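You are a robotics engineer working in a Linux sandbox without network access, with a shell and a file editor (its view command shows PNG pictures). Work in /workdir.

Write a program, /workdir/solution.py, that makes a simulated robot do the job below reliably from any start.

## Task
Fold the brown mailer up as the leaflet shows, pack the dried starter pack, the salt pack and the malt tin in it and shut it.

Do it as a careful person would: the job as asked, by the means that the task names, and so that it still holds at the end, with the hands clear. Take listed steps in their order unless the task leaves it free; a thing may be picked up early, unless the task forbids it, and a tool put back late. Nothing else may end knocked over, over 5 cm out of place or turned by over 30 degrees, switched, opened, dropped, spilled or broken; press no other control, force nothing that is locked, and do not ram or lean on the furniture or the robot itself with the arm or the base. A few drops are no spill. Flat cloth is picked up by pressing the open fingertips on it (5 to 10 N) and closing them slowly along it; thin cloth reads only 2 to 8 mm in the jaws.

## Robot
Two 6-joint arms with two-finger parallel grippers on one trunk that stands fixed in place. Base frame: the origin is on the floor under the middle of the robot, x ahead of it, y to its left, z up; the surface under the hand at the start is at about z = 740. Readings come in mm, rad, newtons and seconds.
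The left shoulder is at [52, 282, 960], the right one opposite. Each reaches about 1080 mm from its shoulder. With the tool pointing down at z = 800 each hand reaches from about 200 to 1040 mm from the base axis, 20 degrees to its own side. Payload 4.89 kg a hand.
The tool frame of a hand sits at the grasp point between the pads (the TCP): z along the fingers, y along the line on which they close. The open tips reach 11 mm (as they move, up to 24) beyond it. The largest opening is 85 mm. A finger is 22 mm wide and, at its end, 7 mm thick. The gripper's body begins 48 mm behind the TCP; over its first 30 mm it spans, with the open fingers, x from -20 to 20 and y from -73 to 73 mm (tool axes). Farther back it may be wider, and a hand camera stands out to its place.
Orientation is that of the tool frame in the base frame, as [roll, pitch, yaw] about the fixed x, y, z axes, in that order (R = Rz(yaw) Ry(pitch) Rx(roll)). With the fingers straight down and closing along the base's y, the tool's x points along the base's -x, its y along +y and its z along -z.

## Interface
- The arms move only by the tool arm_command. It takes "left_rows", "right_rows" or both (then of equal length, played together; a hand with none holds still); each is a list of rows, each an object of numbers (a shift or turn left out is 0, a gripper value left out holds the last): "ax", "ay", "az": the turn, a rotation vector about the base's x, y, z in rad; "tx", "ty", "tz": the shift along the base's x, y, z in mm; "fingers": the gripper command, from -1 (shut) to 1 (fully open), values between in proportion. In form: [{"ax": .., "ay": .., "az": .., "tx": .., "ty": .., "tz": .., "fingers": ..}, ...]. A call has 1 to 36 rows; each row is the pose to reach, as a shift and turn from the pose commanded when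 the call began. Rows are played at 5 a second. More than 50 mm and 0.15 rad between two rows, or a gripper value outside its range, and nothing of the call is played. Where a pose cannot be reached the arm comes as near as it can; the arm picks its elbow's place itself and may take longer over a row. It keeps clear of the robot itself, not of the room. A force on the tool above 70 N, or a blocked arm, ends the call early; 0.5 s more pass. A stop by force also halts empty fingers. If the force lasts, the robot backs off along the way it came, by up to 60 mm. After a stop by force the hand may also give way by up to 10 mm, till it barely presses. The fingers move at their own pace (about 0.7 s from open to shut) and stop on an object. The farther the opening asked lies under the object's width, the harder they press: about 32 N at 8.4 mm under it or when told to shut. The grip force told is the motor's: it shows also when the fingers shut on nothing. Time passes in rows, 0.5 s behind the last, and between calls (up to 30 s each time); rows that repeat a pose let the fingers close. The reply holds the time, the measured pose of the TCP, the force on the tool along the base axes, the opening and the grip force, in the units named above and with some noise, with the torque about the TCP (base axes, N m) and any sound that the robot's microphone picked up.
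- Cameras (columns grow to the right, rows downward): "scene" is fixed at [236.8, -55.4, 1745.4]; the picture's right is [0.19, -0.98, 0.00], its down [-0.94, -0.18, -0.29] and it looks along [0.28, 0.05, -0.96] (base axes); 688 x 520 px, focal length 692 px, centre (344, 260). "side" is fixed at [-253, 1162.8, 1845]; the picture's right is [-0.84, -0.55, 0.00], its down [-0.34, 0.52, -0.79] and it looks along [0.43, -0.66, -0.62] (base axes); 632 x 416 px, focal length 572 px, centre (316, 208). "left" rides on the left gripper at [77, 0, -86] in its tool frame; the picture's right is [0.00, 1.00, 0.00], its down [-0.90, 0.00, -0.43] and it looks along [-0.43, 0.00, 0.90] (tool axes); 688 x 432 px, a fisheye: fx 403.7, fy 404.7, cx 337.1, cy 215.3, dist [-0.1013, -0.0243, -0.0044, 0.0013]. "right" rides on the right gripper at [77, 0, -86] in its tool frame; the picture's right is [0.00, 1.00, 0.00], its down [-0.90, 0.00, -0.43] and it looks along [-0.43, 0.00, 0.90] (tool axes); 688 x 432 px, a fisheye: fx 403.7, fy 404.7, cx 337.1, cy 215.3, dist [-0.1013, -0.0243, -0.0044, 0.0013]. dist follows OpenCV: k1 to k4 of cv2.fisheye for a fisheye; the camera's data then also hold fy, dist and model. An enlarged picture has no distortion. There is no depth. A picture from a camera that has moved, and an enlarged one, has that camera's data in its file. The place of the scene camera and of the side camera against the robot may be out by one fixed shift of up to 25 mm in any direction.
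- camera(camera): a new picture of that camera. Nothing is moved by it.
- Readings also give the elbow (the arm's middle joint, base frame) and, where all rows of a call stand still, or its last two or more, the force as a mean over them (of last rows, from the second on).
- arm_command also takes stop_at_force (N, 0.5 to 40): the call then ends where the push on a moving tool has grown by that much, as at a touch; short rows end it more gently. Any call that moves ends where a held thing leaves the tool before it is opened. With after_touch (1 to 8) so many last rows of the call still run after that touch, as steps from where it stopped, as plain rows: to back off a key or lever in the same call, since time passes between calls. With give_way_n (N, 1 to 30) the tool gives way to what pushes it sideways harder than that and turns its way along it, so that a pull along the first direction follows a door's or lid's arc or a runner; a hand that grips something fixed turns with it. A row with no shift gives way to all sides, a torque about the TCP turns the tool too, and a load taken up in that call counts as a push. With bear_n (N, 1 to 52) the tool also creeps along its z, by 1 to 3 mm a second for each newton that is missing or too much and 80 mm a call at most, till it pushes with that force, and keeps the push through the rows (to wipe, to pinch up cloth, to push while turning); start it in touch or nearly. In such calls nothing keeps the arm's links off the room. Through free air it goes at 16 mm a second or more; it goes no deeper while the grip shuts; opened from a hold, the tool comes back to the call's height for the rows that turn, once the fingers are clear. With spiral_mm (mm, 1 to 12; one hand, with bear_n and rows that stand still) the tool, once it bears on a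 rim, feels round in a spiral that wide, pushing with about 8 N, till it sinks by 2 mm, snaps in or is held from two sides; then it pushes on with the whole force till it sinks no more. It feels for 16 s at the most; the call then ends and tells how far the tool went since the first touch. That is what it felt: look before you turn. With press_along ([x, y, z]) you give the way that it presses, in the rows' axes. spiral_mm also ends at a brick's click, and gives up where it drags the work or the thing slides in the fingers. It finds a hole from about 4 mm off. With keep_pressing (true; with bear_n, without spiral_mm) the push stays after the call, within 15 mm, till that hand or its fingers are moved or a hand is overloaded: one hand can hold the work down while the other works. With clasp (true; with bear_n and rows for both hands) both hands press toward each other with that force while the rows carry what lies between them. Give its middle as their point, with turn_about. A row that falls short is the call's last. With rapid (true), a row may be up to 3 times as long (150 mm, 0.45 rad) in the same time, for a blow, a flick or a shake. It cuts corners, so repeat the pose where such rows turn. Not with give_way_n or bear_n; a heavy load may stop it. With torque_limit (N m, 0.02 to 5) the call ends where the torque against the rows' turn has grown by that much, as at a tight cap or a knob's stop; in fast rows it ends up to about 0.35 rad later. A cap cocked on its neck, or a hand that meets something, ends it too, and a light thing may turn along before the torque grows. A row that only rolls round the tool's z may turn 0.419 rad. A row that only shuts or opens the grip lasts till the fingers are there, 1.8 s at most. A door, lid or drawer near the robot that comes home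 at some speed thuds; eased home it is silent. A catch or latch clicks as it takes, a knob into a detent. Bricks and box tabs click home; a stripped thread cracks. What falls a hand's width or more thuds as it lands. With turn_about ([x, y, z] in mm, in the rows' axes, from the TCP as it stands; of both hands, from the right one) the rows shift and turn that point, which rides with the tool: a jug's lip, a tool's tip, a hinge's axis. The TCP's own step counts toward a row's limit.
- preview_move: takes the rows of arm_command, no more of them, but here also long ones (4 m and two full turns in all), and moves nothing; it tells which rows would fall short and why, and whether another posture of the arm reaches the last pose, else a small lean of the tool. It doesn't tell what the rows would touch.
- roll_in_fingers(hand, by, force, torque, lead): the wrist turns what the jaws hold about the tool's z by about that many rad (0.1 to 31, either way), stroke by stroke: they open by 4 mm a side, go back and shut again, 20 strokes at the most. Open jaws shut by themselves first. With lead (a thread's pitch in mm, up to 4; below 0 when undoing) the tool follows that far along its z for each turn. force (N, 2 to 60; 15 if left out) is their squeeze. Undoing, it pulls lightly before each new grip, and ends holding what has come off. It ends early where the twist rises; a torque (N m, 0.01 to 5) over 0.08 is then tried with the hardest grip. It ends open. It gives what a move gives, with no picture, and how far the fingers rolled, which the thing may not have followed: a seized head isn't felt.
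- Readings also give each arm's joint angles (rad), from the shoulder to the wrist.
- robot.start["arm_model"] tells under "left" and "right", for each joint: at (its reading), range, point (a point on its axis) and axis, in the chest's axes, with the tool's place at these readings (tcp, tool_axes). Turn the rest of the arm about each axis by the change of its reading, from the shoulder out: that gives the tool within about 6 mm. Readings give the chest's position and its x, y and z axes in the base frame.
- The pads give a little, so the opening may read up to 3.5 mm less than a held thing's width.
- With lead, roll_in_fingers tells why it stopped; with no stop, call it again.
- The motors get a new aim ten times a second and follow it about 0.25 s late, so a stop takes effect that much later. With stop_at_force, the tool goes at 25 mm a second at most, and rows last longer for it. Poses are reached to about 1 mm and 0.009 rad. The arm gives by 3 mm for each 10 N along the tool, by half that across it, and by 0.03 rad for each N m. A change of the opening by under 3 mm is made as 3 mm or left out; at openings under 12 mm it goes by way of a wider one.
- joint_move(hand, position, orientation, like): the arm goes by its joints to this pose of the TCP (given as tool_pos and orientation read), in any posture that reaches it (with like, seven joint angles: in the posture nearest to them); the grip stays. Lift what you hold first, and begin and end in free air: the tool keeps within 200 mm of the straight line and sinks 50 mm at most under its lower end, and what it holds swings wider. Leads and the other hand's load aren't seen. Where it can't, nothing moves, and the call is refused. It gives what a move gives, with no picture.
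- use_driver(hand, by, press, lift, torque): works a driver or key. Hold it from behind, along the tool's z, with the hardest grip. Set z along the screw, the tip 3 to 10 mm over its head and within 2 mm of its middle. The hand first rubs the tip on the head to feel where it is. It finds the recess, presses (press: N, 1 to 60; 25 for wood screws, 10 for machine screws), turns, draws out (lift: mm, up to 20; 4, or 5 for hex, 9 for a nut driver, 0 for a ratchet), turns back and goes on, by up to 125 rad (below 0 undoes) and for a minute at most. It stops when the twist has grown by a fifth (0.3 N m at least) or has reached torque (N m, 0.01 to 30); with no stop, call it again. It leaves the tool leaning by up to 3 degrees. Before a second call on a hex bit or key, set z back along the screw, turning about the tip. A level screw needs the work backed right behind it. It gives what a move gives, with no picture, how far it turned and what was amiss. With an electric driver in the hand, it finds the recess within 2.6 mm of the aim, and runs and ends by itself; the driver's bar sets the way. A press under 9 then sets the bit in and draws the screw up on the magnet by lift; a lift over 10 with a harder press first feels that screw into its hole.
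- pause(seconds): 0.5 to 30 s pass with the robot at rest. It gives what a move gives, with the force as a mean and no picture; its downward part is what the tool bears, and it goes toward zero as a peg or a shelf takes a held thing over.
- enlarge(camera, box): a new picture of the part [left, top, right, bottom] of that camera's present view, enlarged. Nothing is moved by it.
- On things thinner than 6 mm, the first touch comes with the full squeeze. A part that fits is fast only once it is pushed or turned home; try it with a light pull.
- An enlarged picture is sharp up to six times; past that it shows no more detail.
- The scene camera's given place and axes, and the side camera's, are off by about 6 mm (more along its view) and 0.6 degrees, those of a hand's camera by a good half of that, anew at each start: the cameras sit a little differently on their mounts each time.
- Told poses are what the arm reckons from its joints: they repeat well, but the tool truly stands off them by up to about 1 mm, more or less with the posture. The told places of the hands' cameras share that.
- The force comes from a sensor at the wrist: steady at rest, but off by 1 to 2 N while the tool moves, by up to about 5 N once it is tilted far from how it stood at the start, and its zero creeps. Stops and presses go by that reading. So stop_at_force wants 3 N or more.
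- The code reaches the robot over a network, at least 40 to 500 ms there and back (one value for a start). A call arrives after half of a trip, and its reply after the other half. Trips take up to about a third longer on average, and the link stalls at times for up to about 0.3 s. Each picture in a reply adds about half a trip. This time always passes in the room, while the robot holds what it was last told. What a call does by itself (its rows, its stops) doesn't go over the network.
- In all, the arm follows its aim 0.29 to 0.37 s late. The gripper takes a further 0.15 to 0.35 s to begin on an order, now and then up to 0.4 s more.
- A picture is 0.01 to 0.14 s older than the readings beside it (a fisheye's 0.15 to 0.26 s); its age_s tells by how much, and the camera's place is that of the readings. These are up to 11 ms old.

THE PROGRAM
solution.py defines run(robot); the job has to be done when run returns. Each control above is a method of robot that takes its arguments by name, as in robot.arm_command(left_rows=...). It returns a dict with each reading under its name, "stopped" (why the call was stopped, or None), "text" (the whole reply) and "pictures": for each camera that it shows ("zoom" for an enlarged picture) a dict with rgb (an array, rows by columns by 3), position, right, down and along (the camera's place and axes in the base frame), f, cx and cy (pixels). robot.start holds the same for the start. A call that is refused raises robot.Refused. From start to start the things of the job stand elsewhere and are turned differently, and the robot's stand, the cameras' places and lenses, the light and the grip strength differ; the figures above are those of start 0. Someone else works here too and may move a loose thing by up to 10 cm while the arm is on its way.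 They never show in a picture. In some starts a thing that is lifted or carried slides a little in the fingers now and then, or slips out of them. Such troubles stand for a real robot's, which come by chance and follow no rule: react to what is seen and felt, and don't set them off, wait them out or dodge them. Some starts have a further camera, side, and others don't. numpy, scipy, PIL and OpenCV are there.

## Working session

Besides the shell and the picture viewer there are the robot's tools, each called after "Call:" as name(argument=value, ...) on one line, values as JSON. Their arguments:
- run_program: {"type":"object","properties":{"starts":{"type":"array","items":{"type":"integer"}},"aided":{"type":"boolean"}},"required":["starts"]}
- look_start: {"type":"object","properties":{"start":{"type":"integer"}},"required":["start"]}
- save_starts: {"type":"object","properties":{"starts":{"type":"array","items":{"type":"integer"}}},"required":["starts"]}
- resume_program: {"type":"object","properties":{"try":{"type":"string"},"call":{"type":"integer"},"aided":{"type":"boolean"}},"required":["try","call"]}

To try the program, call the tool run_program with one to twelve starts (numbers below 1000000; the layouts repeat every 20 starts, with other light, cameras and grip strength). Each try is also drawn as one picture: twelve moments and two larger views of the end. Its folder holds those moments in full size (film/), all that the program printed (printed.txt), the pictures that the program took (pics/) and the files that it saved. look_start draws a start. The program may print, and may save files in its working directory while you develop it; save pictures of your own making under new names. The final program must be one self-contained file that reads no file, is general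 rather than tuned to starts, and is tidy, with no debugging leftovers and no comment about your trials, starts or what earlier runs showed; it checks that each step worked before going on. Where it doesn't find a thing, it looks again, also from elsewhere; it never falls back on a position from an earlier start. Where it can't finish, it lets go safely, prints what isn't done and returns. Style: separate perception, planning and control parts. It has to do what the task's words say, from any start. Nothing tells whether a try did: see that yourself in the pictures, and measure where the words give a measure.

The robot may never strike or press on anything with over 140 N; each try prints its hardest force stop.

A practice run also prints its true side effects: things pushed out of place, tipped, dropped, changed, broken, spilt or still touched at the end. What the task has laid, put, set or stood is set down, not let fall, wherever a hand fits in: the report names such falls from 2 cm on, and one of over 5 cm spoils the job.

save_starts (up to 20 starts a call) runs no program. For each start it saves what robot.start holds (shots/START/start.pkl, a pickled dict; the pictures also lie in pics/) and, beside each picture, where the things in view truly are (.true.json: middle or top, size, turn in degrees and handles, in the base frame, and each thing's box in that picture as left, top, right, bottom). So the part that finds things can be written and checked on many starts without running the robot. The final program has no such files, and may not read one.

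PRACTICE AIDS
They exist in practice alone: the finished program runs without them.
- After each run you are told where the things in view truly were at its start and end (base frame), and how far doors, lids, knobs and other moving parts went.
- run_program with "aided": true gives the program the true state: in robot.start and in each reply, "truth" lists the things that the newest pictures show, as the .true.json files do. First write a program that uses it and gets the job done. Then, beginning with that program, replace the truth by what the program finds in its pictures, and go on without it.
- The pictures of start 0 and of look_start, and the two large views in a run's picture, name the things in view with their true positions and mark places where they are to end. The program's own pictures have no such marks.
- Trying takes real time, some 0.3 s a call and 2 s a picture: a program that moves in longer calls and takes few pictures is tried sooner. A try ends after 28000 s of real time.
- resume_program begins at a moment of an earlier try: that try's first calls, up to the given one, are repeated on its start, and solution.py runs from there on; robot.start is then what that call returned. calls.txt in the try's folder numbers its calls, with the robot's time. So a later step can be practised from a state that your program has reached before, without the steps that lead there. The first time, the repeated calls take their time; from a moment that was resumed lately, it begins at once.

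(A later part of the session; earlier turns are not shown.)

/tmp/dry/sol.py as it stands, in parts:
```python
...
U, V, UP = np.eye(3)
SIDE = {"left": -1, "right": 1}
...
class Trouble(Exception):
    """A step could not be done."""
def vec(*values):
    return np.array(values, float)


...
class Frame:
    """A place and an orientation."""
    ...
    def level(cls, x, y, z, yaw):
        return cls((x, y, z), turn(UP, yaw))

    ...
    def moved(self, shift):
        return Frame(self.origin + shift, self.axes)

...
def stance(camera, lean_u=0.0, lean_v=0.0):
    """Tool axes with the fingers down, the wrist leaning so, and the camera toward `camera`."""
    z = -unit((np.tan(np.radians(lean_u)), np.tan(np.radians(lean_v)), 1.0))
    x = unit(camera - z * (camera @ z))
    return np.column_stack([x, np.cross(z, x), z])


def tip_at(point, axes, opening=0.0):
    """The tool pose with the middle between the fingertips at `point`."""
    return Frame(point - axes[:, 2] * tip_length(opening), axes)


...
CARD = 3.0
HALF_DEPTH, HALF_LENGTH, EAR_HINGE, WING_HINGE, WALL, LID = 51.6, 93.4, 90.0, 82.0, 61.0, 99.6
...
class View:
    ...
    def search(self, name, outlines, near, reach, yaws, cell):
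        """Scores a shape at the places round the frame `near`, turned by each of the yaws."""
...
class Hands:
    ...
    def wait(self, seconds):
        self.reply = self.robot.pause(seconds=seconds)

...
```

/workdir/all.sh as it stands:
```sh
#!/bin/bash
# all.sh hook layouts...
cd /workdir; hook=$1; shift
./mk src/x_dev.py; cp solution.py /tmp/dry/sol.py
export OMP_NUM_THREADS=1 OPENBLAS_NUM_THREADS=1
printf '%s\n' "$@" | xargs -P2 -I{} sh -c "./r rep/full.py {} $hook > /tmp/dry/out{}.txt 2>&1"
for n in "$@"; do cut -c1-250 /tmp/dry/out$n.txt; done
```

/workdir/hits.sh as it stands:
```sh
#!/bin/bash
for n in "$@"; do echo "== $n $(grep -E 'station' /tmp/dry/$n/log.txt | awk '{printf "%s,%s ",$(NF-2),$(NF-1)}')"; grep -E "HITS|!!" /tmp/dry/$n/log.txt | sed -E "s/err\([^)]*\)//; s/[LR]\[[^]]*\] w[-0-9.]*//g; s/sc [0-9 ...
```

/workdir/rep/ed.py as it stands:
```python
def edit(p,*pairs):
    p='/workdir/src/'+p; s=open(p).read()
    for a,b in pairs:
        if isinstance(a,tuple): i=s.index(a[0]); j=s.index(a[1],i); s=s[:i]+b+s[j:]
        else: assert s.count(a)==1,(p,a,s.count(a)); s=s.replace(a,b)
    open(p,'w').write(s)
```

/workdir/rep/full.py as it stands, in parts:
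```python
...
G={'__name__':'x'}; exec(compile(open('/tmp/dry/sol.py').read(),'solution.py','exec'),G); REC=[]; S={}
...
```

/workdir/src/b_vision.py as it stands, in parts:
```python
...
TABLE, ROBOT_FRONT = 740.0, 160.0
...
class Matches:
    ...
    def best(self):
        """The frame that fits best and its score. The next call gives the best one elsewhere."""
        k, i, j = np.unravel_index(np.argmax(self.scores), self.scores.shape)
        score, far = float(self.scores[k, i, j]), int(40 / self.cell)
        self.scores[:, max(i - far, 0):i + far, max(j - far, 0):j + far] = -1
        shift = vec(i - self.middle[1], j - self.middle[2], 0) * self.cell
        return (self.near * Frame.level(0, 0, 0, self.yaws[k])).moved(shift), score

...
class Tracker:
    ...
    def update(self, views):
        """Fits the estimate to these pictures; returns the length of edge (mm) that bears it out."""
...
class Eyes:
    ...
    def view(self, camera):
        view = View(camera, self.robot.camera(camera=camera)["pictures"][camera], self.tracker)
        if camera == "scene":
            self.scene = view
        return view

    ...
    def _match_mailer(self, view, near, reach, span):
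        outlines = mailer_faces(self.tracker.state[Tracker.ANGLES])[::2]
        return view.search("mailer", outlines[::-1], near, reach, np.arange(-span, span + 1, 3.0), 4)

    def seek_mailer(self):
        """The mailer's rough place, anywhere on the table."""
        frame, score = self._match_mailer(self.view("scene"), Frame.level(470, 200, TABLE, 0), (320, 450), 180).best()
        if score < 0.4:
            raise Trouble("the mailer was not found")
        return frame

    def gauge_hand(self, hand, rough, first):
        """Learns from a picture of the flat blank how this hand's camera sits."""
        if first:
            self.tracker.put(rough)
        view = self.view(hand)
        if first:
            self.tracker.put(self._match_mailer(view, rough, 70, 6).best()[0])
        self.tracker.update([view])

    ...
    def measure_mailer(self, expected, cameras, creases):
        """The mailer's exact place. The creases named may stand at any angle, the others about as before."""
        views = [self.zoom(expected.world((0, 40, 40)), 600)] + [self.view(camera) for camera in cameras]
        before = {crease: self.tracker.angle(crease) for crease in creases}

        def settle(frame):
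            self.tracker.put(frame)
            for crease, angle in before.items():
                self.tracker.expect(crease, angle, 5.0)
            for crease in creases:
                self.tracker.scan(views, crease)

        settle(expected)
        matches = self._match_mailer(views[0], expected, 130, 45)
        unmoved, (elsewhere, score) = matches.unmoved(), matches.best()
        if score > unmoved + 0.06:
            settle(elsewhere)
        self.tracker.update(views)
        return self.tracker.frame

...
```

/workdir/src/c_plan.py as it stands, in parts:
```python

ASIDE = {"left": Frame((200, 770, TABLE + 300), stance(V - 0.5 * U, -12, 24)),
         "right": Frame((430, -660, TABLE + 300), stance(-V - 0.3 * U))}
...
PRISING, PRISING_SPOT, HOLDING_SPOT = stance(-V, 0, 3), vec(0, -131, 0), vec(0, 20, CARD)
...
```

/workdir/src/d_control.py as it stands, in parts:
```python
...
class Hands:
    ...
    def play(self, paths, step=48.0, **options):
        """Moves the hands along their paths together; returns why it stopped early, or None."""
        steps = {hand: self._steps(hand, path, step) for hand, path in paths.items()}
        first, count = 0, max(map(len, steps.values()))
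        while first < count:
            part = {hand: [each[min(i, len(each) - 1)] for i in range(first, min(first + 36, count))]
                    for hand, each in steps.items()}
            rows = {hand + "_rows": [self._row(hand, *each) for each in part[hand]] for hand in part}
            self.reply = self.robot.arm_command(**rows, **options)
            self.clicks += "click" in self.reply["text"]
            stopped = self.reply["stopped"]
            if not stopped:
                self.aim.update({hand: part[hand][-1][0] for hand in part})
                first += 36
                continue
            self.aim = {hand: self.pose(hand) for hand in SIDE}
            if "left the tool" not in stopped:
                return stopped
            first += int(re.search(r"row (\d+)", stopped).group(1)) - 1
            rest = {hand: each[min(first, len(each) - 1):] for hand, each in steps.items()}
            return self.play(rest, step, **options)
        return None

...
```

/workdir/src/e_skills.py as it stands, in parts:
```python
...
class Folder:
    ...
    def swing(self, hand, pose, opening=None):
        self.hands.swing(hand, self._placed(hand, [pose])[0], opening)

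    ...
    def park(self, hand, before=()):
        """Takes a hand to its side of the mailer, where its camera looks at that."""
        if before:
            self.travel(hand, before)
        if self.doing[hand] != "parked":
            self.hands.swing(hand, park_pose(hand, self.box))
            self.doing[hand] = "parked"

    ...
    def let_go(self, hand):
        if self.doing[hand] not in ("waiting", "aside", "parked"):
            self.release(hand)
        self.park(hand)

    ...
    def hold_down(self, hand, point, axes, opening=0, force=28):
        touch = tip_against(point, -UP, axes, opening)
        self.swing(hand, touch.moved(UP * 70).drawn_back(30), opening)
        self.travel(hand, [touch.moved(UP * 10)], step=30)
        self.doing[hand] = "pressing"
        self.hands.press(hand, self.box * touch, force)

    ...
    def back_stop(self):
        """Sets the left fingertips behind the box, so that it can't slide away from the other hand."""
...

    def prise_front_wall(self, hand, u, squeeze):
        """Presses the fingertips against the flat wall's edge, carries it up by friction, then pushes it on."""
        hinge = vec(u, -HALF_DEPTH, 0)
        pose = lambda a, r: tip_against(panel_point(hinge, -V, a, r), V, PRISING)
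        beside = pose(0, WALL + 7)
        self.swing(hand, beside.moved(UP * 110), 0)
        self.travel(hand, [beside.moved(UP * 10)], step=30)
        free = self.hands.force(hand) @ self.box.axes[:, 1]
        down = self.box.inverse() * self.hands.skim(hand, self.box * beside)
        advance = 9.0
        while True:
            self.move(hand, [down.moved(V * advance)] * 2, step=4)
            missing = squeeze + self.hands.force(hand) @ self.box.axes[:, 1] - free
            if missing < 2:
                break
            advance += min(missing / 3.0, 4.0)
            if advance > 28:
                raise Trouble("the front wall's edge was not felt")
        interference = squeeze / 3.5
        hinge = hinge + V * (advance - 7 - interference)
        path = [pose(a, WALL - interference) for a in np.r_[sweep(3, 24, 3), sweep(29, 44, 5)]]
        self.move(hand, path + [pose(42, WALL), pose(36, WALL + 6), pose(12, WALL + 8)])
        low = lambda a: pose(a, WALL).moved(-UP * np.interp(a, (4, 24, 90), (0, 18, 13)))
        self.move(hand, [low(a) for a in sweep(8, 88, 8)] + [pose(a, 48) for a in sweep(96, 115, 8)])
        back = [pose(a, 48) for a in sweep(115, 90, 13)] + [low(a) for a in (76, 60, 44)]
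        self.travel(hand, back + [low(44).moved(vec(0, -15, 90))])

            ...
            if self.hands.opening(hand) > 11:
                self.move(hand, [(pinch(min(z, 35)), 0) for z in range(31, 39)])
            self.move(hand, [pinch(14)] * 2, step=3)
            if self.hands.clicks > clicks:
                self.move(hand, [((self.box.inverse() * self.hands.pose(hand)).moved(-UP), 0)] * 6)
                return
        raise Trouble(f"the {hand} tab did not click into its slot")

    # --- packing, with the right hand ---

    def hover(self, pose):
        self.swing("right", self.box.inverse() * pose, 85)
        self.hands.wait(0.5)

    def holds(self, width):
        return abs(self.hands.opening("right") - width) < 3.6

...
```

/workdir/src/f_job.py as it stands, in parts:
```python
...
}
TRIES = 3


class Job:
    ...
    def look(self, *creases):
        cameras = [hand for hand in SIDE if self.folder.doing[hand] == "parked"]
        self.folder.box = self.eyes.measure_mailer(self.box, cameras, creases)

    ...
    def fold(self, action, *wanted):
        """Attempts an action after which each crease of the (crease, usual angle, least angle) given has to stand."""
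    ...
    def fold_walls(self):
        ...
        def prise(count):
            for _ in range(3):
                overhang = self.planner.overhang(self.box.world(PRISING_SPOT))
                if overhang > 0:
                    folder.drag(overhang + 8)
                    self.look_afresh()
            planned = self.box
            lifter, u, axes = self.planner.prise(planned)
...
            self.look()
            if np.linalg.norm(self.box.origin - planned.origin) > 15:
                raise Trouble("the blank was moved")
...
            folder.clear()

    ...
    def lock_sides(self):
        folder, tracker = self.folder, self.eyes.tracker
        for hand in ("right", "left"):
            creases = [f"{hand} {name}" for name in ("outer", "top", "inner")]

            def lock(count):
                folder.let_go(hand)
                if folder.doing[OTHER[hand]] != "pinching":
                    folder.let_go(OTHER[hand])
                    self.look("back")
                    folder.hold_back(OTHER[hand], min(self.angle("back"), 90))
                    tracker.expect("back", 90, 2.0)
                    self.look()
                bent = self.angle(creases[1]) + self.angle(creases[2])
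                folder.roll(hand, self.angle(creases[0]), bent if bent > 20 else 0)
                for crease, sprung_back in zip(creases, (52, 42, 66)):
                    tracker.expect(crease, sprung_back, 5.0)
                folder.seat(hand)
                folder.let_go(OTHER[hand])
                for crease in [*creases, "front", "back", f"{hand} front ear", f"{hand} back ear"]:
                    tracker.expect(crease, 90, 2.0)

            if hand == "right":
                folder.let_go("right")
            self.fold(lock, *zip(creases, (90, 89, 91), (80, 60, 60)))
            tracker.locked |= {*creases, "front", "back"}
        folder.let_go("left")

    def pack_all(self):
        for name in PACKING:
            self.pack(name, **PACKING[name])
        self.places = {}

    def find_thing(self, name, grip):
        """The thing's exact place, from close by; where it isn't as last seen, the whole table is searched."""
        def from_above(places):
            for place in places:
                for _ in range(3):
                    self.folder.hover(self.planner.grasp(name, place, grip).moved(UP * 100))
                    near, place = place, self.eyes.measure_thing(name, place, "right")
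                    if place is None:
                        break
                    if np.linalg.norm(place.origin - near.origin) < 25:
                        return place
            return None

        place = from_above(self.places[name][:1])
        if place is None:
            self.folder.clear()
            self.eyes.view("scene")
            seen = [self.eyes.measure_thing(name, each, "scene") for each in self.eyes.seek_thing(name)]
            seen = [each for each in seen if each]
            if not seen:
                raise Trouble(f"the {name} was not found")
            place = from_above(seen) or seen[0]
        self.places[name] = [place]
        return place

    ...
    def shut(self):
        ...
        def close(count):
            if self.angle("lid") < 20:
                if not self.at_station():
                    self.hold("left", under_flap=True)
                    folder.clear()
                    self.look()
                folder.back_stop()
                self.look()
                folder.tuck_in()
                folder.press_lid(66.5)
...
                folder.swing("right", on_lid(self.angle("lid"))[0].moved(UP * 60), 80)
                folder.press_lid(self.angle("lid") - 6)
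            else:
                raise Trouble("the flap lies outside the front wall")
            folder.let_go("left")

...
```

```bash
cd /workdir; PYTHONPATH=rep python3 - <<'E'
from ed import edit
edit('c_plan.py',("Frame((200, 770, TABLE + 300), stance(V - 0.5 * U, -12, 24))","Frame((200, 880, TABLE + 300), stance(V - 0.5 * U, -12, 30))"))
edit('b_vision.py',("""        if score > unmoved + 0.06:
            settle(elsewhere)
""","""        if score > max(unmoved + 0.06, 0.3):
            settle(elsewhere)
            self.tracker.update(views)
            settle(self.tracker.frame)
"""),
(("        frame, score = self._match_mailer(self.view(\"scene\")","    def gauge_hand"),"""        for camera in ("scene", "left"):
            frame, score = self._match_mailer(self.view(camera), Frame.level(470, 200, TABLE, 0), (320, 450), 180).best()
            if score > 0.4:
                return frame
        raise Trouble("the mailer was not found")

"""))
edit('e_skills.py',("""    def prise_front_wall(self""","""    def peer_at_edge(self, hand, u):
        self.swing(hand, tip_at(PRISING_SPOT + (u, 0, 110), PRISING), 0)
        self.hands.wait(0.5)
        self.doing[hand] = "peering"

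    def prise_front_wall(self"""),
("""        self.swing(hand, beside.moved(UP * 110), 0)
""",""))
edit('f_job.py',("""self.folder.doing[hand] == "parked"]""","""self.folder.doing[hand] in ("parked", "peering")]"""),
("""47 + 2 * count)
""","""47 + 2 * count)
            folder.peer_at_edge(lifter, u)
"""),
("""                folder.back_stop()
""","""                folder.back_stop()
                folder.park("right")
"""),
(("""            if not seen:
""","""        self.places[name] = [place]"""),"""            place = from_above(seen or LOOKOUTS) or (seen[0] if seen else None)
        if place is None:
            raise Trouble(f"the {name} was not found")
"""),
("TRIES = 3\n","LOOKOUTS = [Frame.level(x, y, TABLE, -90) for x, y in ((560, 0), (560, -150), (350, -150), (350, 0))]\nTRIES = 3\n"))
E
sed -n '/def find_thing/,/def pack(/p' src/f_job.py; sed -n '/def seek_mailer/,/def gauge_hand/p' src/b_vision.py; cat rep/ed.py; ls exp hooks 2>/dev/null | head -40
```

```text
    def find_thing(self, name, grip):
        """The thing's exact place, from close by; where it isn't as last seen, the whole table is searched."""
        def from_above(places):
            for place in places:
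                for _ in range(3):
                    self.folder.hover(self.planner.grasp(name, place, grip).moved(UP * 100))
                    near, place = place, self.eyes.measure_thing(name, place, "right")
                    if place is None:
                        break
                    if np.linalg.norm(place.origin - near.origin) < 25:
                        return place
            return None

        place = from_above(self.places[name][:1])
        if place is None:
            self.folder.clear()
            self.eyes.view("scene")
            seen = [self.eyes.measure_thing(name, each, "scene") for each in self.eyes.seek_thing(name)]
            seen = [each for each in seen if each]
            place = from_above(seen or LOOKOUTS) or (seen[0] if seen else None)
        if place is None:
            raise Trouble(f"the {name} was not found")
        self.places[name] = [place]
        return place

    def pack(self, name, lean, along, depth, u, v, push):
    def seek_mailer(self):
        """The mailer's rough place, anywhere on the table."""
        for camera in ("scene", "left"):
            frame, score = self._match_mailer(self.view(camera), Frame.level(470, 200, TABLE, 0), (320, 450), 180).best()
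            if score > 0.4:
                return frame
        raise Trouble("the mailer was not found")

    def gauge_hand(self, hand, rough, first):
def edit(p,*pairs):
    p='/workdir/src/'+p; s=open(p).read()
    for a,b in pairs:
        if isinstance(a,tuple): i=s.index(a[0]); j=s.index(a[1],i); s=s[:i]+b+s[j:]
        else: assert s.count(a)==1,(p,a,s.count(a)); s=s.replace(a,b)
    open(p,'w').write(s)
exp:
e1.py
e2.py
e3.py
e4.py
e5.py
e6.py
e7.py
e8.py
e9.py
lib.py
s1.py
s2.py
s3.py
s4.py
s5.py
s6.py
s7.py
```

```bash
cd /workdir; PYTHONPATH=rep python3 - <<'E'
from ed import edit
edit('f_job.py',("from_above(seen or LOOKOUTS)","from_above(seen + LOOKOUTS)"))
E
cat > /tmp/hk_cam.py <<'E'
p=s.real['pictures']['scene']; pos=np.array({10:(157,344,1711),6:(110,420,1730),2:(130,390,1730),12:(267,380,1738),17:(200,300,1730),13:(90,380,1730)}[n],float); a=np.array(p['along']); q=np.array(p['position']); aim=q+a*(740-q[2])/a[2]
z=(aim-pos)/np.linalg.norm(aim-pos); x=np.cross(z,[0,0,1]); x/=np.linalg.norm(x); p.update(position=pos,along=z,right=x,down=np.cross(z,x),f=500.)
E
./all.sh /tmp/hk_cam.py 10 6 2 12 17 13; ./hits.sh 10 6 2 12 17 13 | grep -v -E "scoop|fold_wing"; for n in 10 6 2 12 17 13; do grep -A1 -E "hold_down|back_stop" /tmp/dry/$n/log.txt | grep look | cut -c1-110; done
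```

```text
The mailer is folded, packed and shut.
10 sim 713 real 100 {} [array([-48.,   4.,  10.]), array([ 6.,  5., 10.]), array([57., 27., 10.])]
The mailer is folded, packed and shut.
6 sim 686 real 97 {} [array([-49.,   5.,  10.]), array([ 6.,  5., 10.]), array([57., 22., 10.])]
The mailer is folded, packed and shut.
2 sim 723 real 101 {} [array([-47.,   6.,  10.]), array([ 7.,  5., 10.]), array([54., 24., 10.])]
The mailer is folded, packed and shut.
12 sim 700 real 100 {} [array([-48.,   4.,  10.]), array([ 6.,  5., 10.]), array([57., 24., 10.])]
The mailer is folded, packed and shut.
17 sim 699 real 104 {} [array([-47.,   4.,  10.]), array([ 7.,  5., 10.]), array([55., 23., 10.])]
The mailer is folded, packed and shut.
13 sim 709 real 107 {} [array([-47.,   6.,  10.]), array([ 8.,  5., 10.]), array([56., 24., 10.])]
== 10 328,214 456,302 448,222 
== 6 424,318 464,334 416,222 
== 2 344,254 480,334 416,222 
== 12 384,254 480,326 456,222 
 38 t 74 prise_front_wall right fw=59 HITS {'leaflet tuck flap'} maxF 46 
 45 t 90 look 440 241 -107 L1680 HITS {'arms 2 7 30', 'leaflet tuck flap', 'arms 3 7 30', 'arms 2 7 15'} maxF 46 
 53 t104 carry right tilt2 fw=84 HITS {'leaflet tuck flap'} 
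== 17 328,238 480,334 416,222 
 45 t 90 look 354 225 -90 L1840 HITS {'arms 2 7 30'} maxF 46 
== 13 328,206 464,302 416,222 
  28 t 55 look 363 209 -85 L1050 err(0.1 0.3 -0.2) maxF 46 sc 0.13
 355 t665 look 448 220 -1 L2070 err(0.2 0.6 -0.2) sc 0.84
  21 t 36 look 462 382 -62 L960 err(0.9 1.0 0.1) maxF 46 sc 0.08
 347 t638 look 417 221 -0 L1090 err(0.3 0.9 -0.0) sc 0.58
  36 t 72 look 339 228 -82 L1090 err(0.2 0.2 -0.1) maxF 46 sc 0.13
 362 t675 look 417 219 -0 L1565 err(-0.0 0.3 0.1) sc 0.84
  28 t 55 look 439 242 -108 L1380 err(-0.1 -0.4 0.1) maxF 46 sc 0.36
 353 t652 look 456 219 -0 L1575 err(0.2 0.3 0.0) sc 0.88
  28 t 55 look 352 225 -91 L1420 err(-0.3 -0.0 -0.1) maxF 46 sc 0.34
 353 t651 look 417 219 -1 L1740 err(-0.1 0.3 -0.1) sc 0.84
  28 t 55 look 427 122 11 L1310 err(0.1 0.4 -0.2) maxF 46 sc 0.19
 355 t662 look 416 220 -1 L2035 err(0.1 0.7 -0.3) sc 0.85
```

```bash
cd /workdir; python3 - <<'E'
import re,glob
for d in sorted(glob.glob('runs/037_start*')+glob.glob('runs/044_start*')):
    L=open(d+'/all.txt').read().split('\n'); out=[]
    for k in('rwt','lwt'):
        v=[(int(l.split()[0]),int(m[1])) for l in L for m in [re.search(k+r'=(-?\d+)',l)] if m]
        clicks=[int(l.split()[0]) for l in open(d+'/log.txt') if 'click' in l]
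        if len(clicks)<2: continue
        c=clicks[0 if k=='rwt' else -1]; w=[x for n,x in v if n>=c]; w=[x for i,x in enumerate(w) if i==0 or x!=w[i-1]]; out.append(k+' '+','.join(map(str,w[:12])))
    print(d[5:],*out)
E
grep -E "^(20[0-9]|21[0-9]) " runs/044_start92/all.txt | sed -E 's/\.0([],])/\1/g; s/arm_command//' | grep -oE "^[0-9]+|\('[lr]'[^)]*\)|[lr](wt|iw)=[-0-9]+" | tr '\n' ' ' | sed -E 's/ ([0-9]{3}) \(/\n\1 (/g'
```

```text
037_start255 rwt 80,81,82,83 lwt 95,94,93
037_start60 rwt 80,81,82 lwt 94,93,92
037_start61 rwt 81,82 lwt 82
037_start64 rwt 82,83 lwt 82
037_start66 rwt 82,83,82,83 lwt 82,83
037_start67 rwt 83 lwt 83,84
037_start69 rwt 83,84 lwt 81,82
037_start70 rwt 81,82 lwt 82,83
037_start71 rwt 80,81,82,81,82 lwt 81,82
037_start72
037_start73 rwt 80,81 lwt 81,82
037_start77 rwt 81,82 lwt 82,83
044_start82 rwt 82,83 lwt 86
044_start83 rwt 80,81,82 lwt 84,86,85
044_start85 rwt 81,82 lwt 91,90
044_start86 rwt 84,85,84 lwt 88
044_start88 rwt 81,82,83 lwt 88,89,88
044_start90
044_start92 rwt 80,81 lwt 95,93
044_start94 rwt 81,82 lwt 82
044_start95 rwt 81,82 lwt 84
044_start96 rwt 84,85,84,85 lwt 83
044_start98 rwt 80,81,82 lwt 94,93
044_start99 rwt 80,81,82,86,85 lwt 84,85,84
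200 ('l', [465, 565, 940], [0, -0, 1], 0.0) ('r', [416, 222, 885], [0, 0, -2], 31.9) riw=1 rwt=1 liw=1
201 ('l', [465, 565, 940], [0, -0, 0], 0.0) ('r', [465, 38, 939], [-1, 0, -2], 31.9) riw=1 liw=1 rwt=1 lwt=1
205 ('l', [515, 427, 1000], [-0, -0, -0], 80.0) ('r', [465, 37, 939], [1, -1, -1], 31.9) riw=1 liw=1 rwt=1 lwt=1
206 ('l', [590, 349, 908], [-0, -0, 0], 80.0) ('r', [464, 38, 940], [1, 0, -1], 31.9) riw=1 liw=1 lwt=1 rwt=1
207 ('l', [590, 349, 908], [-1, -0, 0], 2.9) ('r', [465, 38, 940], [1, 0, -1], 31.9) riw=1 liw=1 lwt=1 rwt=1
208 ('l', [591, 348, 908], [1, -0, 4], 2.9) ('r', [465, 38, 940], [1, -0, -1], 31.9) riw=1 liw=1 lwt=1 rwt=1
209 ('l', [591, 348, 908], [1, -1, 5], 2.9) ('r', [465, 38, 940], [0, 0, -1], 31.9) riw=1 liw=1 lwt=1 rwt=1
210 ('l', [530, 350, 920], [1, -1, 6], 2.9) ('r', [464, 38, 940], [0, -0, -1], 31.9) riw=1 liw=1 lwt=1
213 ('l', [530, 350, 920], [0, -0, 7], 2.9) ('r', [459, 40, 796], [0, -1, -2], 52.0) riw=1 rwt=1 liw=1 lwt=1
214 ('l', [530, 349, 920], [0, 0, 6], 2.9) ('r', [463, 215, 795], [-1, 2, 1], 52.4) rwt=99 riw=35
215 ('l', [530, 349, 920], [0, -1, 6], 2.9) ('r', [463, 208, 791], [-1, 2, -0], 52.4) rwt=99 riw=52
216 ('l', [530, 350, 920], [1, 0, 6], 2.9) ('r', [462, 218, 791], [-0, -2, -2], 22.1) rwt=98 riw=62
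217 ('l', [530, 350, 920], [0, 0, 6], 2.9) ('r', [463, 212, 794], [-2, -2, -2], 9.6) rwt=71 riw=109
218 ('l', [529, 350, 920], [0, 1, 6], 2.9) ('r', [462, 212, 793], [-5, -8, 28], 9.6) rwt=80 riw=100
219 ('l', [530, 350, 920], [0, 0, 6], 2.9) ('r', [462, 213, 793], [-0, -1, 2], 9.6) rwt=81 riw=99 
```

```bash
cd /workdir; PYTHONPATH=rep python3 - <<'E'
from ed import edit
edit('e_skills.py',("""    # --- packing, with""","""    def level_top(self, hand):
        \"\"\"Presses the top of a locked side wall flat, which drives the tab fully home.\"\"\"
        self.hold_down(hand, vec(SIDE[hand] * 88, -8, WALL + CARD), stance(-V, 0, -10), 0, 20)

    # --- packing, with"""))
edit('f_job.py',("""            tracker.locked |= {*creases, "front", "back"}
        folder.let_go("left")
""","""            tracker.locked |= {*creases, "front", "back"}

        def level(count):
            for hand in SIDE:
                folder.let_go(hand)
                folder.level_top(hand)
                folder.let_go(hand)

        self.fold(level)
"""))
E
cat > /tmp/hk_look.py <<'E'
G['Eyes'].seek_thing=lambda self,name:[]
E
./all.sh /tmp/hk_look.py 8 14 5 18; ./hits.sh 8 14 5 18 | grep -v -E "scoop|fold_wing"; grep -A22 "seat left" /tmp/dry/5/log.txt | cut -c1-150
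```

```text
The mailer is folded, packed and shut.
8 sim 764 real 110 {} [array([-49.,   2.,  10.]), array([ 6.,  4., 10.]), array([56., 25., 10.])]
The mailer is folded, packed and shut.
14 sim 763 real 112 {} [array([-47.,   8.,  10.]), array([ 8.,  7., 10.]), array([58., 23., 10.])]
The mailer is folded, packed and shut.
5 sim 757 real 93 {} [array([-48.,   3.,  10.]), array([ 6.,  5., 10.]), array([57., 25., 10.])]
packing the three things: the dried starter pack was not found
packing the three things: the dried starter pack was not found
packing the three things: the dried starter pack was not found
Stopped: the dried starter pack was not found. Not done: packing the three things; folding the lid's flap and wings; shutting the lid.
18 sim 557 real 68 {'lid': 6, 'tuck flap': 0, 'left lid wing': 0, 'right lid wing': 0} [array([ 473., -212.,    7.]), array([ 401., -129.,    7.]), array([54., 24., 10.])]
== 8 416,206 472,302 456,222 
== 14 392,126 504,302 416,198 
 53 t105 carry right fw=85 HITS {'leaflet tuck flap'} 
== 5 392,238 472,302 456,222 
== 18 320,206 464,302 
 211 t413   seat left err(-0.5 -0.3 -0.1) liw=90 L[-0.7  0.   2. ] w9.1 R[ 0.4 -0.1 -0.9] w9.1  maxF 32 
 216 t419 look 465 302 -91 L1620 err(-0.3 -0.4 -0.1) rwt=87 riw=93 sc 0.77
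 222 t429   hold_down left err(-0.1 -0.4 -0.1) liw=87 L[ 0.3  0.3 18.9] w-0.0  
 227 t438   hold_down right err(-0.1 -0.3 -0.1) rwt=92 riw=87 R[-0.4  0.3 19. ] w-0.0  
 232 t442 look 466 302 -91 L2255 err(-0.3 -0.2 -0.1) rwt=88 riw=92 sc 0.94
 238 t457 thing malt None None sc 0.25,0.22
 241 t459 thing malt None None sc 0.27,0.22
 244 t461 thing malt None None sc 0.11,0.11
 247 t463 thing malt 301 48 -90 err [1.  0.5] 57 sc 0.66,0.76
 250 t464 thing malt 301 48 -90 err [1.  0.5] 57 sc 0.87,0.94
 254 t471   pick  err(-0.3 -0.2 -0.1) liw=90 w45.8 
 255 t471 look 465 302 -91 L1055 err(-0.2 -0.2 -0.1) sc 0.94
 261 t480   put  err(-0.2 -0.2 -0.1)  
 264 t487   shove  err(-0.4 -0.2 -0.1)  
 267 t491 inside malt True [('malt', array([54. , 23.4, 11.5]), 0), ('drie', array([ 355.5, -128.5,    8.5]), 0), ('salt', array([331.8,  60.3,   8.5]
 272 t502 thing drie None None sc 0.25,0.32
 275 t504 thing drie None None sc 0.35,0.35
 278 t507 thing drie 335 -53 -72 err [ 1. -0.] 0 sc 0.94,0.94
 281 t508 thing drie 334 -52 -72 err [0. 1.] 0 sc 0.89,0.95
 285 t515   pick  err(-0.4 -0.2 -0.1) w44.7 
 286 t515 look 465 301 -91 L1190 err(-0.0 -0.2 -0.1) sc 0.91
 292 t525   put  err(-0.0 -0.2 -0.1)  
 295 t531   shove  err(0.0 -0.2 -0.1)  
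```

```bash
cd /workdir && ls && wc -l src/*.py && cat mk && grep -n "LOOKOUTS" -r src | head
```

```text
all.sh
build.py
exp
g1.py
geo.py
hits.sh
last.sh
lg
mk
pics
r
rect.py
rep
runs
sheet.py
shots
solution.py
src
src_ctx4
start0
view
  183 src/a_geometry.py
  375 src/b_vision.py
  117 src/c_arms.py
  168 src/c_plan.py
  119 src/d_control.py
  453 src/e_skills.py
  354 src/f_job.py
   84 src/x_dev.py
 1853 total
#!/bin/bash
cd /workdir; python3 build.py src/a_geometry.py src/b_vision.py src/c_arms.py src/c_plan.py src/d_control.py src/e_skills.py src/f_job.py "$@"
src/f_job.py:13:LOOKOUTS = [Frame.level(x, y, TABLE, -90) for x, y in ((560, 0), (560, -150), (350, -150), (350, 0))]
src/f_job.py:277:            place = from_above(seen + LOOKOUTS) or (seen[0] if seen else None)
```

```bash
cd /workdir && cat src/f_job.py
```

```text
# ======================================================================================
# The job: each step is done, looked at and, if need be, done again
# ======================================================================================

# For each thing: the hand's lean, the grip's place along it and below its top, where in the box it is
# set down, and how far it is then pushed toward its side wall to leave room for the last one.
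PACKING = {
    "malt tin": dict(lean=20, along=0, depth=11, u=22, v=21, push=31),
    "dried starter pack": dict(lean=7, along=0, depth=11, u=-22, v=-2, push=-28),
    "salt pack": dict(lean=6, along=-11, depth=9, u=5, v=2, push=0),
}
LOOKOUTS = [Frame.level(x, y, TABLE, -90) for x, y in ((560, 0), (560, -150), (350, -150), (350, 0))]
TRIES = 3


class Job:
    def __init__(self, robot):
        self.hands, self.eyes = Hands(robot), Eyes(robot)
        self.folder, self.planner = Folder(self.hands), Planner(self.hands.arms)
        self.places = {}
        self.station = None
        self.steps = [
            ("finding the blank and the things", self.survey),
            ("raising the front and back walls", self.fold_walls),
            ("folding in the ears", self.fold_ears),
            ("raising the outer side walls", self.raise_sides),
            ("locking the side walls", self.lock_sides),
            ("packing the three things", self.pack_all),
            ("folding the lid's flap and wings", self.fold_lid),
            ("shutting the lid", self.shut),
        ]

    def do(self):
        while self.steps:
            self.steps[0][1]()
            self.steps.pop(0)
        self.folder.clear()

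    # --- looking and trying again ---

    @property
    def box(self):
        return self.folder.box

    def angle(self, crease):
        return self.eyes.tracker.angle(crease)

    def shape(self):
        return mailer_faces(self.eyes.tracker.state[Tracker.ANGLES])[::2]

    def look(self, *creases):
        cameras = [hand for hand in SIDE if self.folder.doing[hand] in ("parked", "peering")]
        self.folder.box = self.eyes.measure_mailer(self.box, cameras, creases)

    def look_afresh(self, *creases):
        """Clears the hands away and finds the mailer again, wherever it now lies."""
        self.folder.clear()
        try:
            self.look(*creases)
        except Trouble:
            self.folder.box = self.eyes.seek_mailer()
            self.look(*creases)

    def attempt(self, action, done, creases=()):
        """Repeats an action, which is told the number of its try, until it is seen to be done."""
        for count in range(TRIES):
            try:
                action(count)
                if done():
                    return
                self.look_afresh(*creases)
                if done():
                    return
                reason = "it did not come out as it should"
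            except Trouble as trouble:
                reason = str(trouble)
                self.look_afresh(*creases)
            print(f"{self.steps[0][0]}: {reason}")
        raise Trouble(reason)

    def fold(self, action, *wanted):
        """Attempts an action after which each crease of the (crease, usual angle, least angle) given has to stand."""
        creases = [crease for crease, _, _ in wanted]
        done = lambda: all(self.angle(crease) >= least for crease, _, least in wanted)

        def act(count):
            action(count)
            for crease, usual, _ in wanted:
                self.eyes.tracker.expect(crease, usual, 5.0)
            self.look(*creases)

        self.attempt(act, done, creases)

    def hold(self, hand, under_flap=False):
        """Has this hand hold the mailer at its station by the front wall, and the other one wait beside it."""
        folder = self.folder
        folder.let_go(OTHER[hand])
        if folder.doing[hand] != "pinching":
            folder.let_go(hand)
            self.look("front")
            if under_flap:
                folder.hold_under_flap(hand)
            else:
                folder.hold_front(hand, self.angle("front"))
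            self.eyes.tracker.expect("front", 88, 2.0)
            self.look()
        route = self.planner.route(self.box, self.station, self.shape())
        if route:
            folder.aside(OTHER[hand])
            folder.carry(hand, route)
            folder.park(OTHER[hand])
            self.look()

    def choose_station(self, stage):
        self.station = self.planner.station(stage, self.box, self.shape())

    # --- the steps ---

    def survey(self):
        for count in range(TRIES):
            try:
                return self.gauge()
            except Trouble as trouble:
                reason = str(trouble)
                print(f"{self.steps[0][0]}: {reason}")
        raise Trouble(reason)

    def gauge(self):
        """Looks at the blank with all cameras, to learn how these sit, and maps the table."""
        eyes, folder = self.eyes, self.folder
        eyes.tracker = Tracker()
        folder.clear()
        folder.box = rough = eyes.seek_mailer()
        first = True
        for hand in SIDE:
            for pose in self.planner.viewpoints(hand, rough):
                folder.swing(hand, rough.inverse() * pose)
                self.hands.wait(0.5)
                eyes.gauge_hand(hand, rough, first)
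                first = False
            folder.aside(hand)
        again = eyes.seek_mailer()
        if first or np.linalg.norm(again.origin - rough.origin) > 9 or abs(wrap(again.yaw - rough.yaw)) > 4:
            raise Trouble("the blank was moved")
        eyes.gauge_scene(again)
        folder.box = eyes.tracker.frame
        self.map_table()

    def map_table(self):
        """With both hands aside: where the things lie and where the table is free."""
        views = [self.eyes.view(camera) for camera in CAMERAS]
        self.places = {name: self.eyes.seek_thing(name) for name in self.places or THINGS}
        things = [each[0].world(thing_outline(name, 0)) for name, each in self.places.items() if each]
        self.planner.table = TableMap(views, self.eyes.tracker.outlines(), things)

    def fold_walls(self):
        folder = self.folder

        def prise(count):
            for _ in range(3):
                overhang = self.planner.overhang(self.box.world(PRISING_SPOT))
                if overhang > 0:
                    folder.drag(overhang + 8)
                    self.look_afresh()
            planned = self.box
            lifter, u, axes = self.planner.prise(planned)
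            folder.hold_down(OTHER[lifter], HOLDING_SPOT, axes, 0, 47 + 2 * count)
            folder.peer_at_edge(lifter, u)
            self.look()
            if np.linalg.norm(self.box.origin - planned.origin) > 15:
                raise Trouble("the blank was moved")
            folder.prise_front_wall(lifter, u, 21 + 1.5 * count)
            folder.clear()

        def slide(count):
            self.map_table()
            self.choose_station("walls")
            for _ in range(3):
                if not self.at_station():
                    route = self.planner.route(self.box, self.station, self.shape())
                    folder.slide(*self.planner.slide(self.box, route), self.angle("front"))
                    self.look_afresh("front")

        def front(count):
            folder.let_go("left")
            folder.fold_front_wall(self.angle("front"), 145 + 3 * count)

        def back(count):
            folder.fold_back_wall(145 + 5 * count)

        self.fold(prise, ("front", 58, 35))
        self.attempt(slide, self.at_station, ["front"])
        self.fold(front, ("front", 88, 70))
        self.fold(back, ("back", 78, 62), ("front", 84, 66))

    def at_station(self):
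        return np.linalg.norm(self.box.origin - self.station.origin) < 25 and abs(wrap(self.box.yaw - self.station.yaw)) < 6

    def fold_ears(self):
        self.choose_station("sides")
        for hand in SIDE:
            def ears(count):
                self.hold(OTHER[hand])
                self.folder.fold_ear(hand, 1)
                self.folder.fold_ear(hand, -1)

            self.fold(ears, (f"{hand} back ear", 88, 60), (f"{hand} front ear", 88, 60))

    def raise_sides(self):
        for hand in ("right", "left"):
            def side(count):
                self.hold(OTHER[hand])
                self.folder.raise_side(hand)

            self.fold(side, (f"{hand} outer", 45, 28))

    def lock_sides(self):
        folder, tracker = self.folder, self.eyes.tracker
        for hand in ("right", "left"):
            creases = [f"{hand} {name}" for name in ("outer", "top", "inner")]

            def lock(count):
                folder.let_go(hand)
                if folder.doing[OTHER[hand]] != "pinching":
                    folder.let_go(OTHER[hand])
                    self.look("back")
                    folder.hold_back(OTHER[hand], min(self.angle("back"), 90))
                    tracker.expect("back", 90, 2.0)
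                    self.look()
                bent = self.angle(creases[1]) + self.angle(creases[2])
                folder.roll(hand, self.angle(creases[0]), bent if bent > 20 else 0)
                for crease, sprung_back in zip(creases, (52, 42, 66)):
                    tracker.expect(crease, sprung_back, 5.0)
                folder.seat(hand)
                folder.let_go(OTHER[hand])
                for crease in [*creases, "front", "back", f"{hand} front ear", f"{hand} back ear"]:
                    tracker.expect(crease, 90, 2.0)

            if hand == "right":
                folder.let_go("right")
            self.fold(lock, *zip(creases, (90, 89, 91), (80, 60, 60)))
            tracker.locked |= {*creases, "front", "back"}

        def level(count):
            for hand in SIDE:
                folder.let_go(hand)
                folder.level_top(hand)
                folder.let_go(hand)

        self.fold(level)

    def pack_all(self):
        for name in PACKING:
            self.pack(name, **PACKING[name])
        self.places = {}

    def find_thing(self, name, grip):
        """The thing's exact place, from close by; where it isn't as last seen, the whole table is searched."""
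        def from_above(places):
            for place in places:
                for _ in range(3):
                    self.folder.hover(self.planner.grasp(name, place, grip).moved(UP * 100))
                    near, place = place, self.eyes.measure_thing(name, place, "right")
                    if place is None:
                        break
                    if np.linalg.norm(place.origin - near.origin) < 25:
                        return place
            return None

        place = from_above(self.places[name][:1])
        if place is None:
            self.folder.clear()
            self.eyes.view("scene")
            seen = [self.eyes.measure_thing(name, each, "scene") for each in self.eyes.seek_thing(name)]
            seen = [each for each in seen if each]
            place = from_above(seen + LOOKOUTS) or (seen[0] if seen else None)
        if place is None:
            raise Trouble(f"the {name} was not found")
        self.places[name] = [place]
        return place

    def pack(self, name, lean, along, depth, u, v, push):
        folder, width, axes = self.folder, THINGS[name][0], stance(-V, 0, -lean)
        grip = tip_at(vec(0, along, THING_HEIGHT - depth), axes, width)
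        inside = lambda: self.eyes.sees_inside(name, self.box)

        def stow(count):
            if count and inside():
                return
            folder.pick(self.planner.grasp(name, self.find_thing(name, grip), grip), width)
            self.look()
            folder.put(grip.moved(vec(u, v, CARD)), width)
            if push:
                face = vec(u - np.sign(push) * width / 2, v + along, 0)
                folder.shove(face, face + U * push, axes)
            folder.leave_box()

        self.attempt(stow, inside)

    def fold_lid(self):
        folder = self.folder
        folder.clear()
        self.planner.table = TableMap([self.eyes.view(camera) for camera in CAMERAS], self.eyes.tracker.outlines(), [])
        self.choose_station("lid")

        def flap(count):
            self.hold("right")
            folder.fold_flap()

        self.fold(flap, ("flap", 46, 25))
        for hand in SIDE:
            def wing(count):
                self.hold(OTHER[hand], under_flap=True)
                folder.fold_wing(hand, 166 + 5 * count)

            self.fold(wing, (f"{hand} wing", 93, 84))

    def shut(self):
        folder = self.folder
        self.station = Frame.level(*self.station.origin, 0)

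        def close(count):
            if self.angle("lid") < 20:
                if not self.at_station():
                    self.hold("left", under_flap=True)
                    folder.clear()
                    self.look()
                folder.back_stop()
                folder.park("right")
                self.look()
                folder.tuck_in()
                folder.press_lid(66.5)
            elif self.angle("flap") > 65 and self.angle("lid") > 60:
                folder.swing("right", on_lid(self.angle("lid"))[0].moved(UP * 60), 80)
                folder.press_lid(self.angle("lid") - 6)
            else:
                raise Trouble("the flap lies outside the front wall")
            folder.let_go("left")

        self.fold(close, ("lid", 91, 85), ("flap", 88, 65))


def run(robot):
    job = Job(robot)
    try:
        job.do()
        print("The mailer is folded, packed and shut.")
    except (Trouble, robot.Refused) as trouble:
        print(f"Stopped: {trouble}. Not done: {'; '.join(name for name, _ in job.steps) or 'clearing the hands'}.")
        try:
            job.folder.clear()
        except (Trouble, robot.Refused) as trouble:
            print(f"The hands could not be taken clear: {trouble}.")
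```

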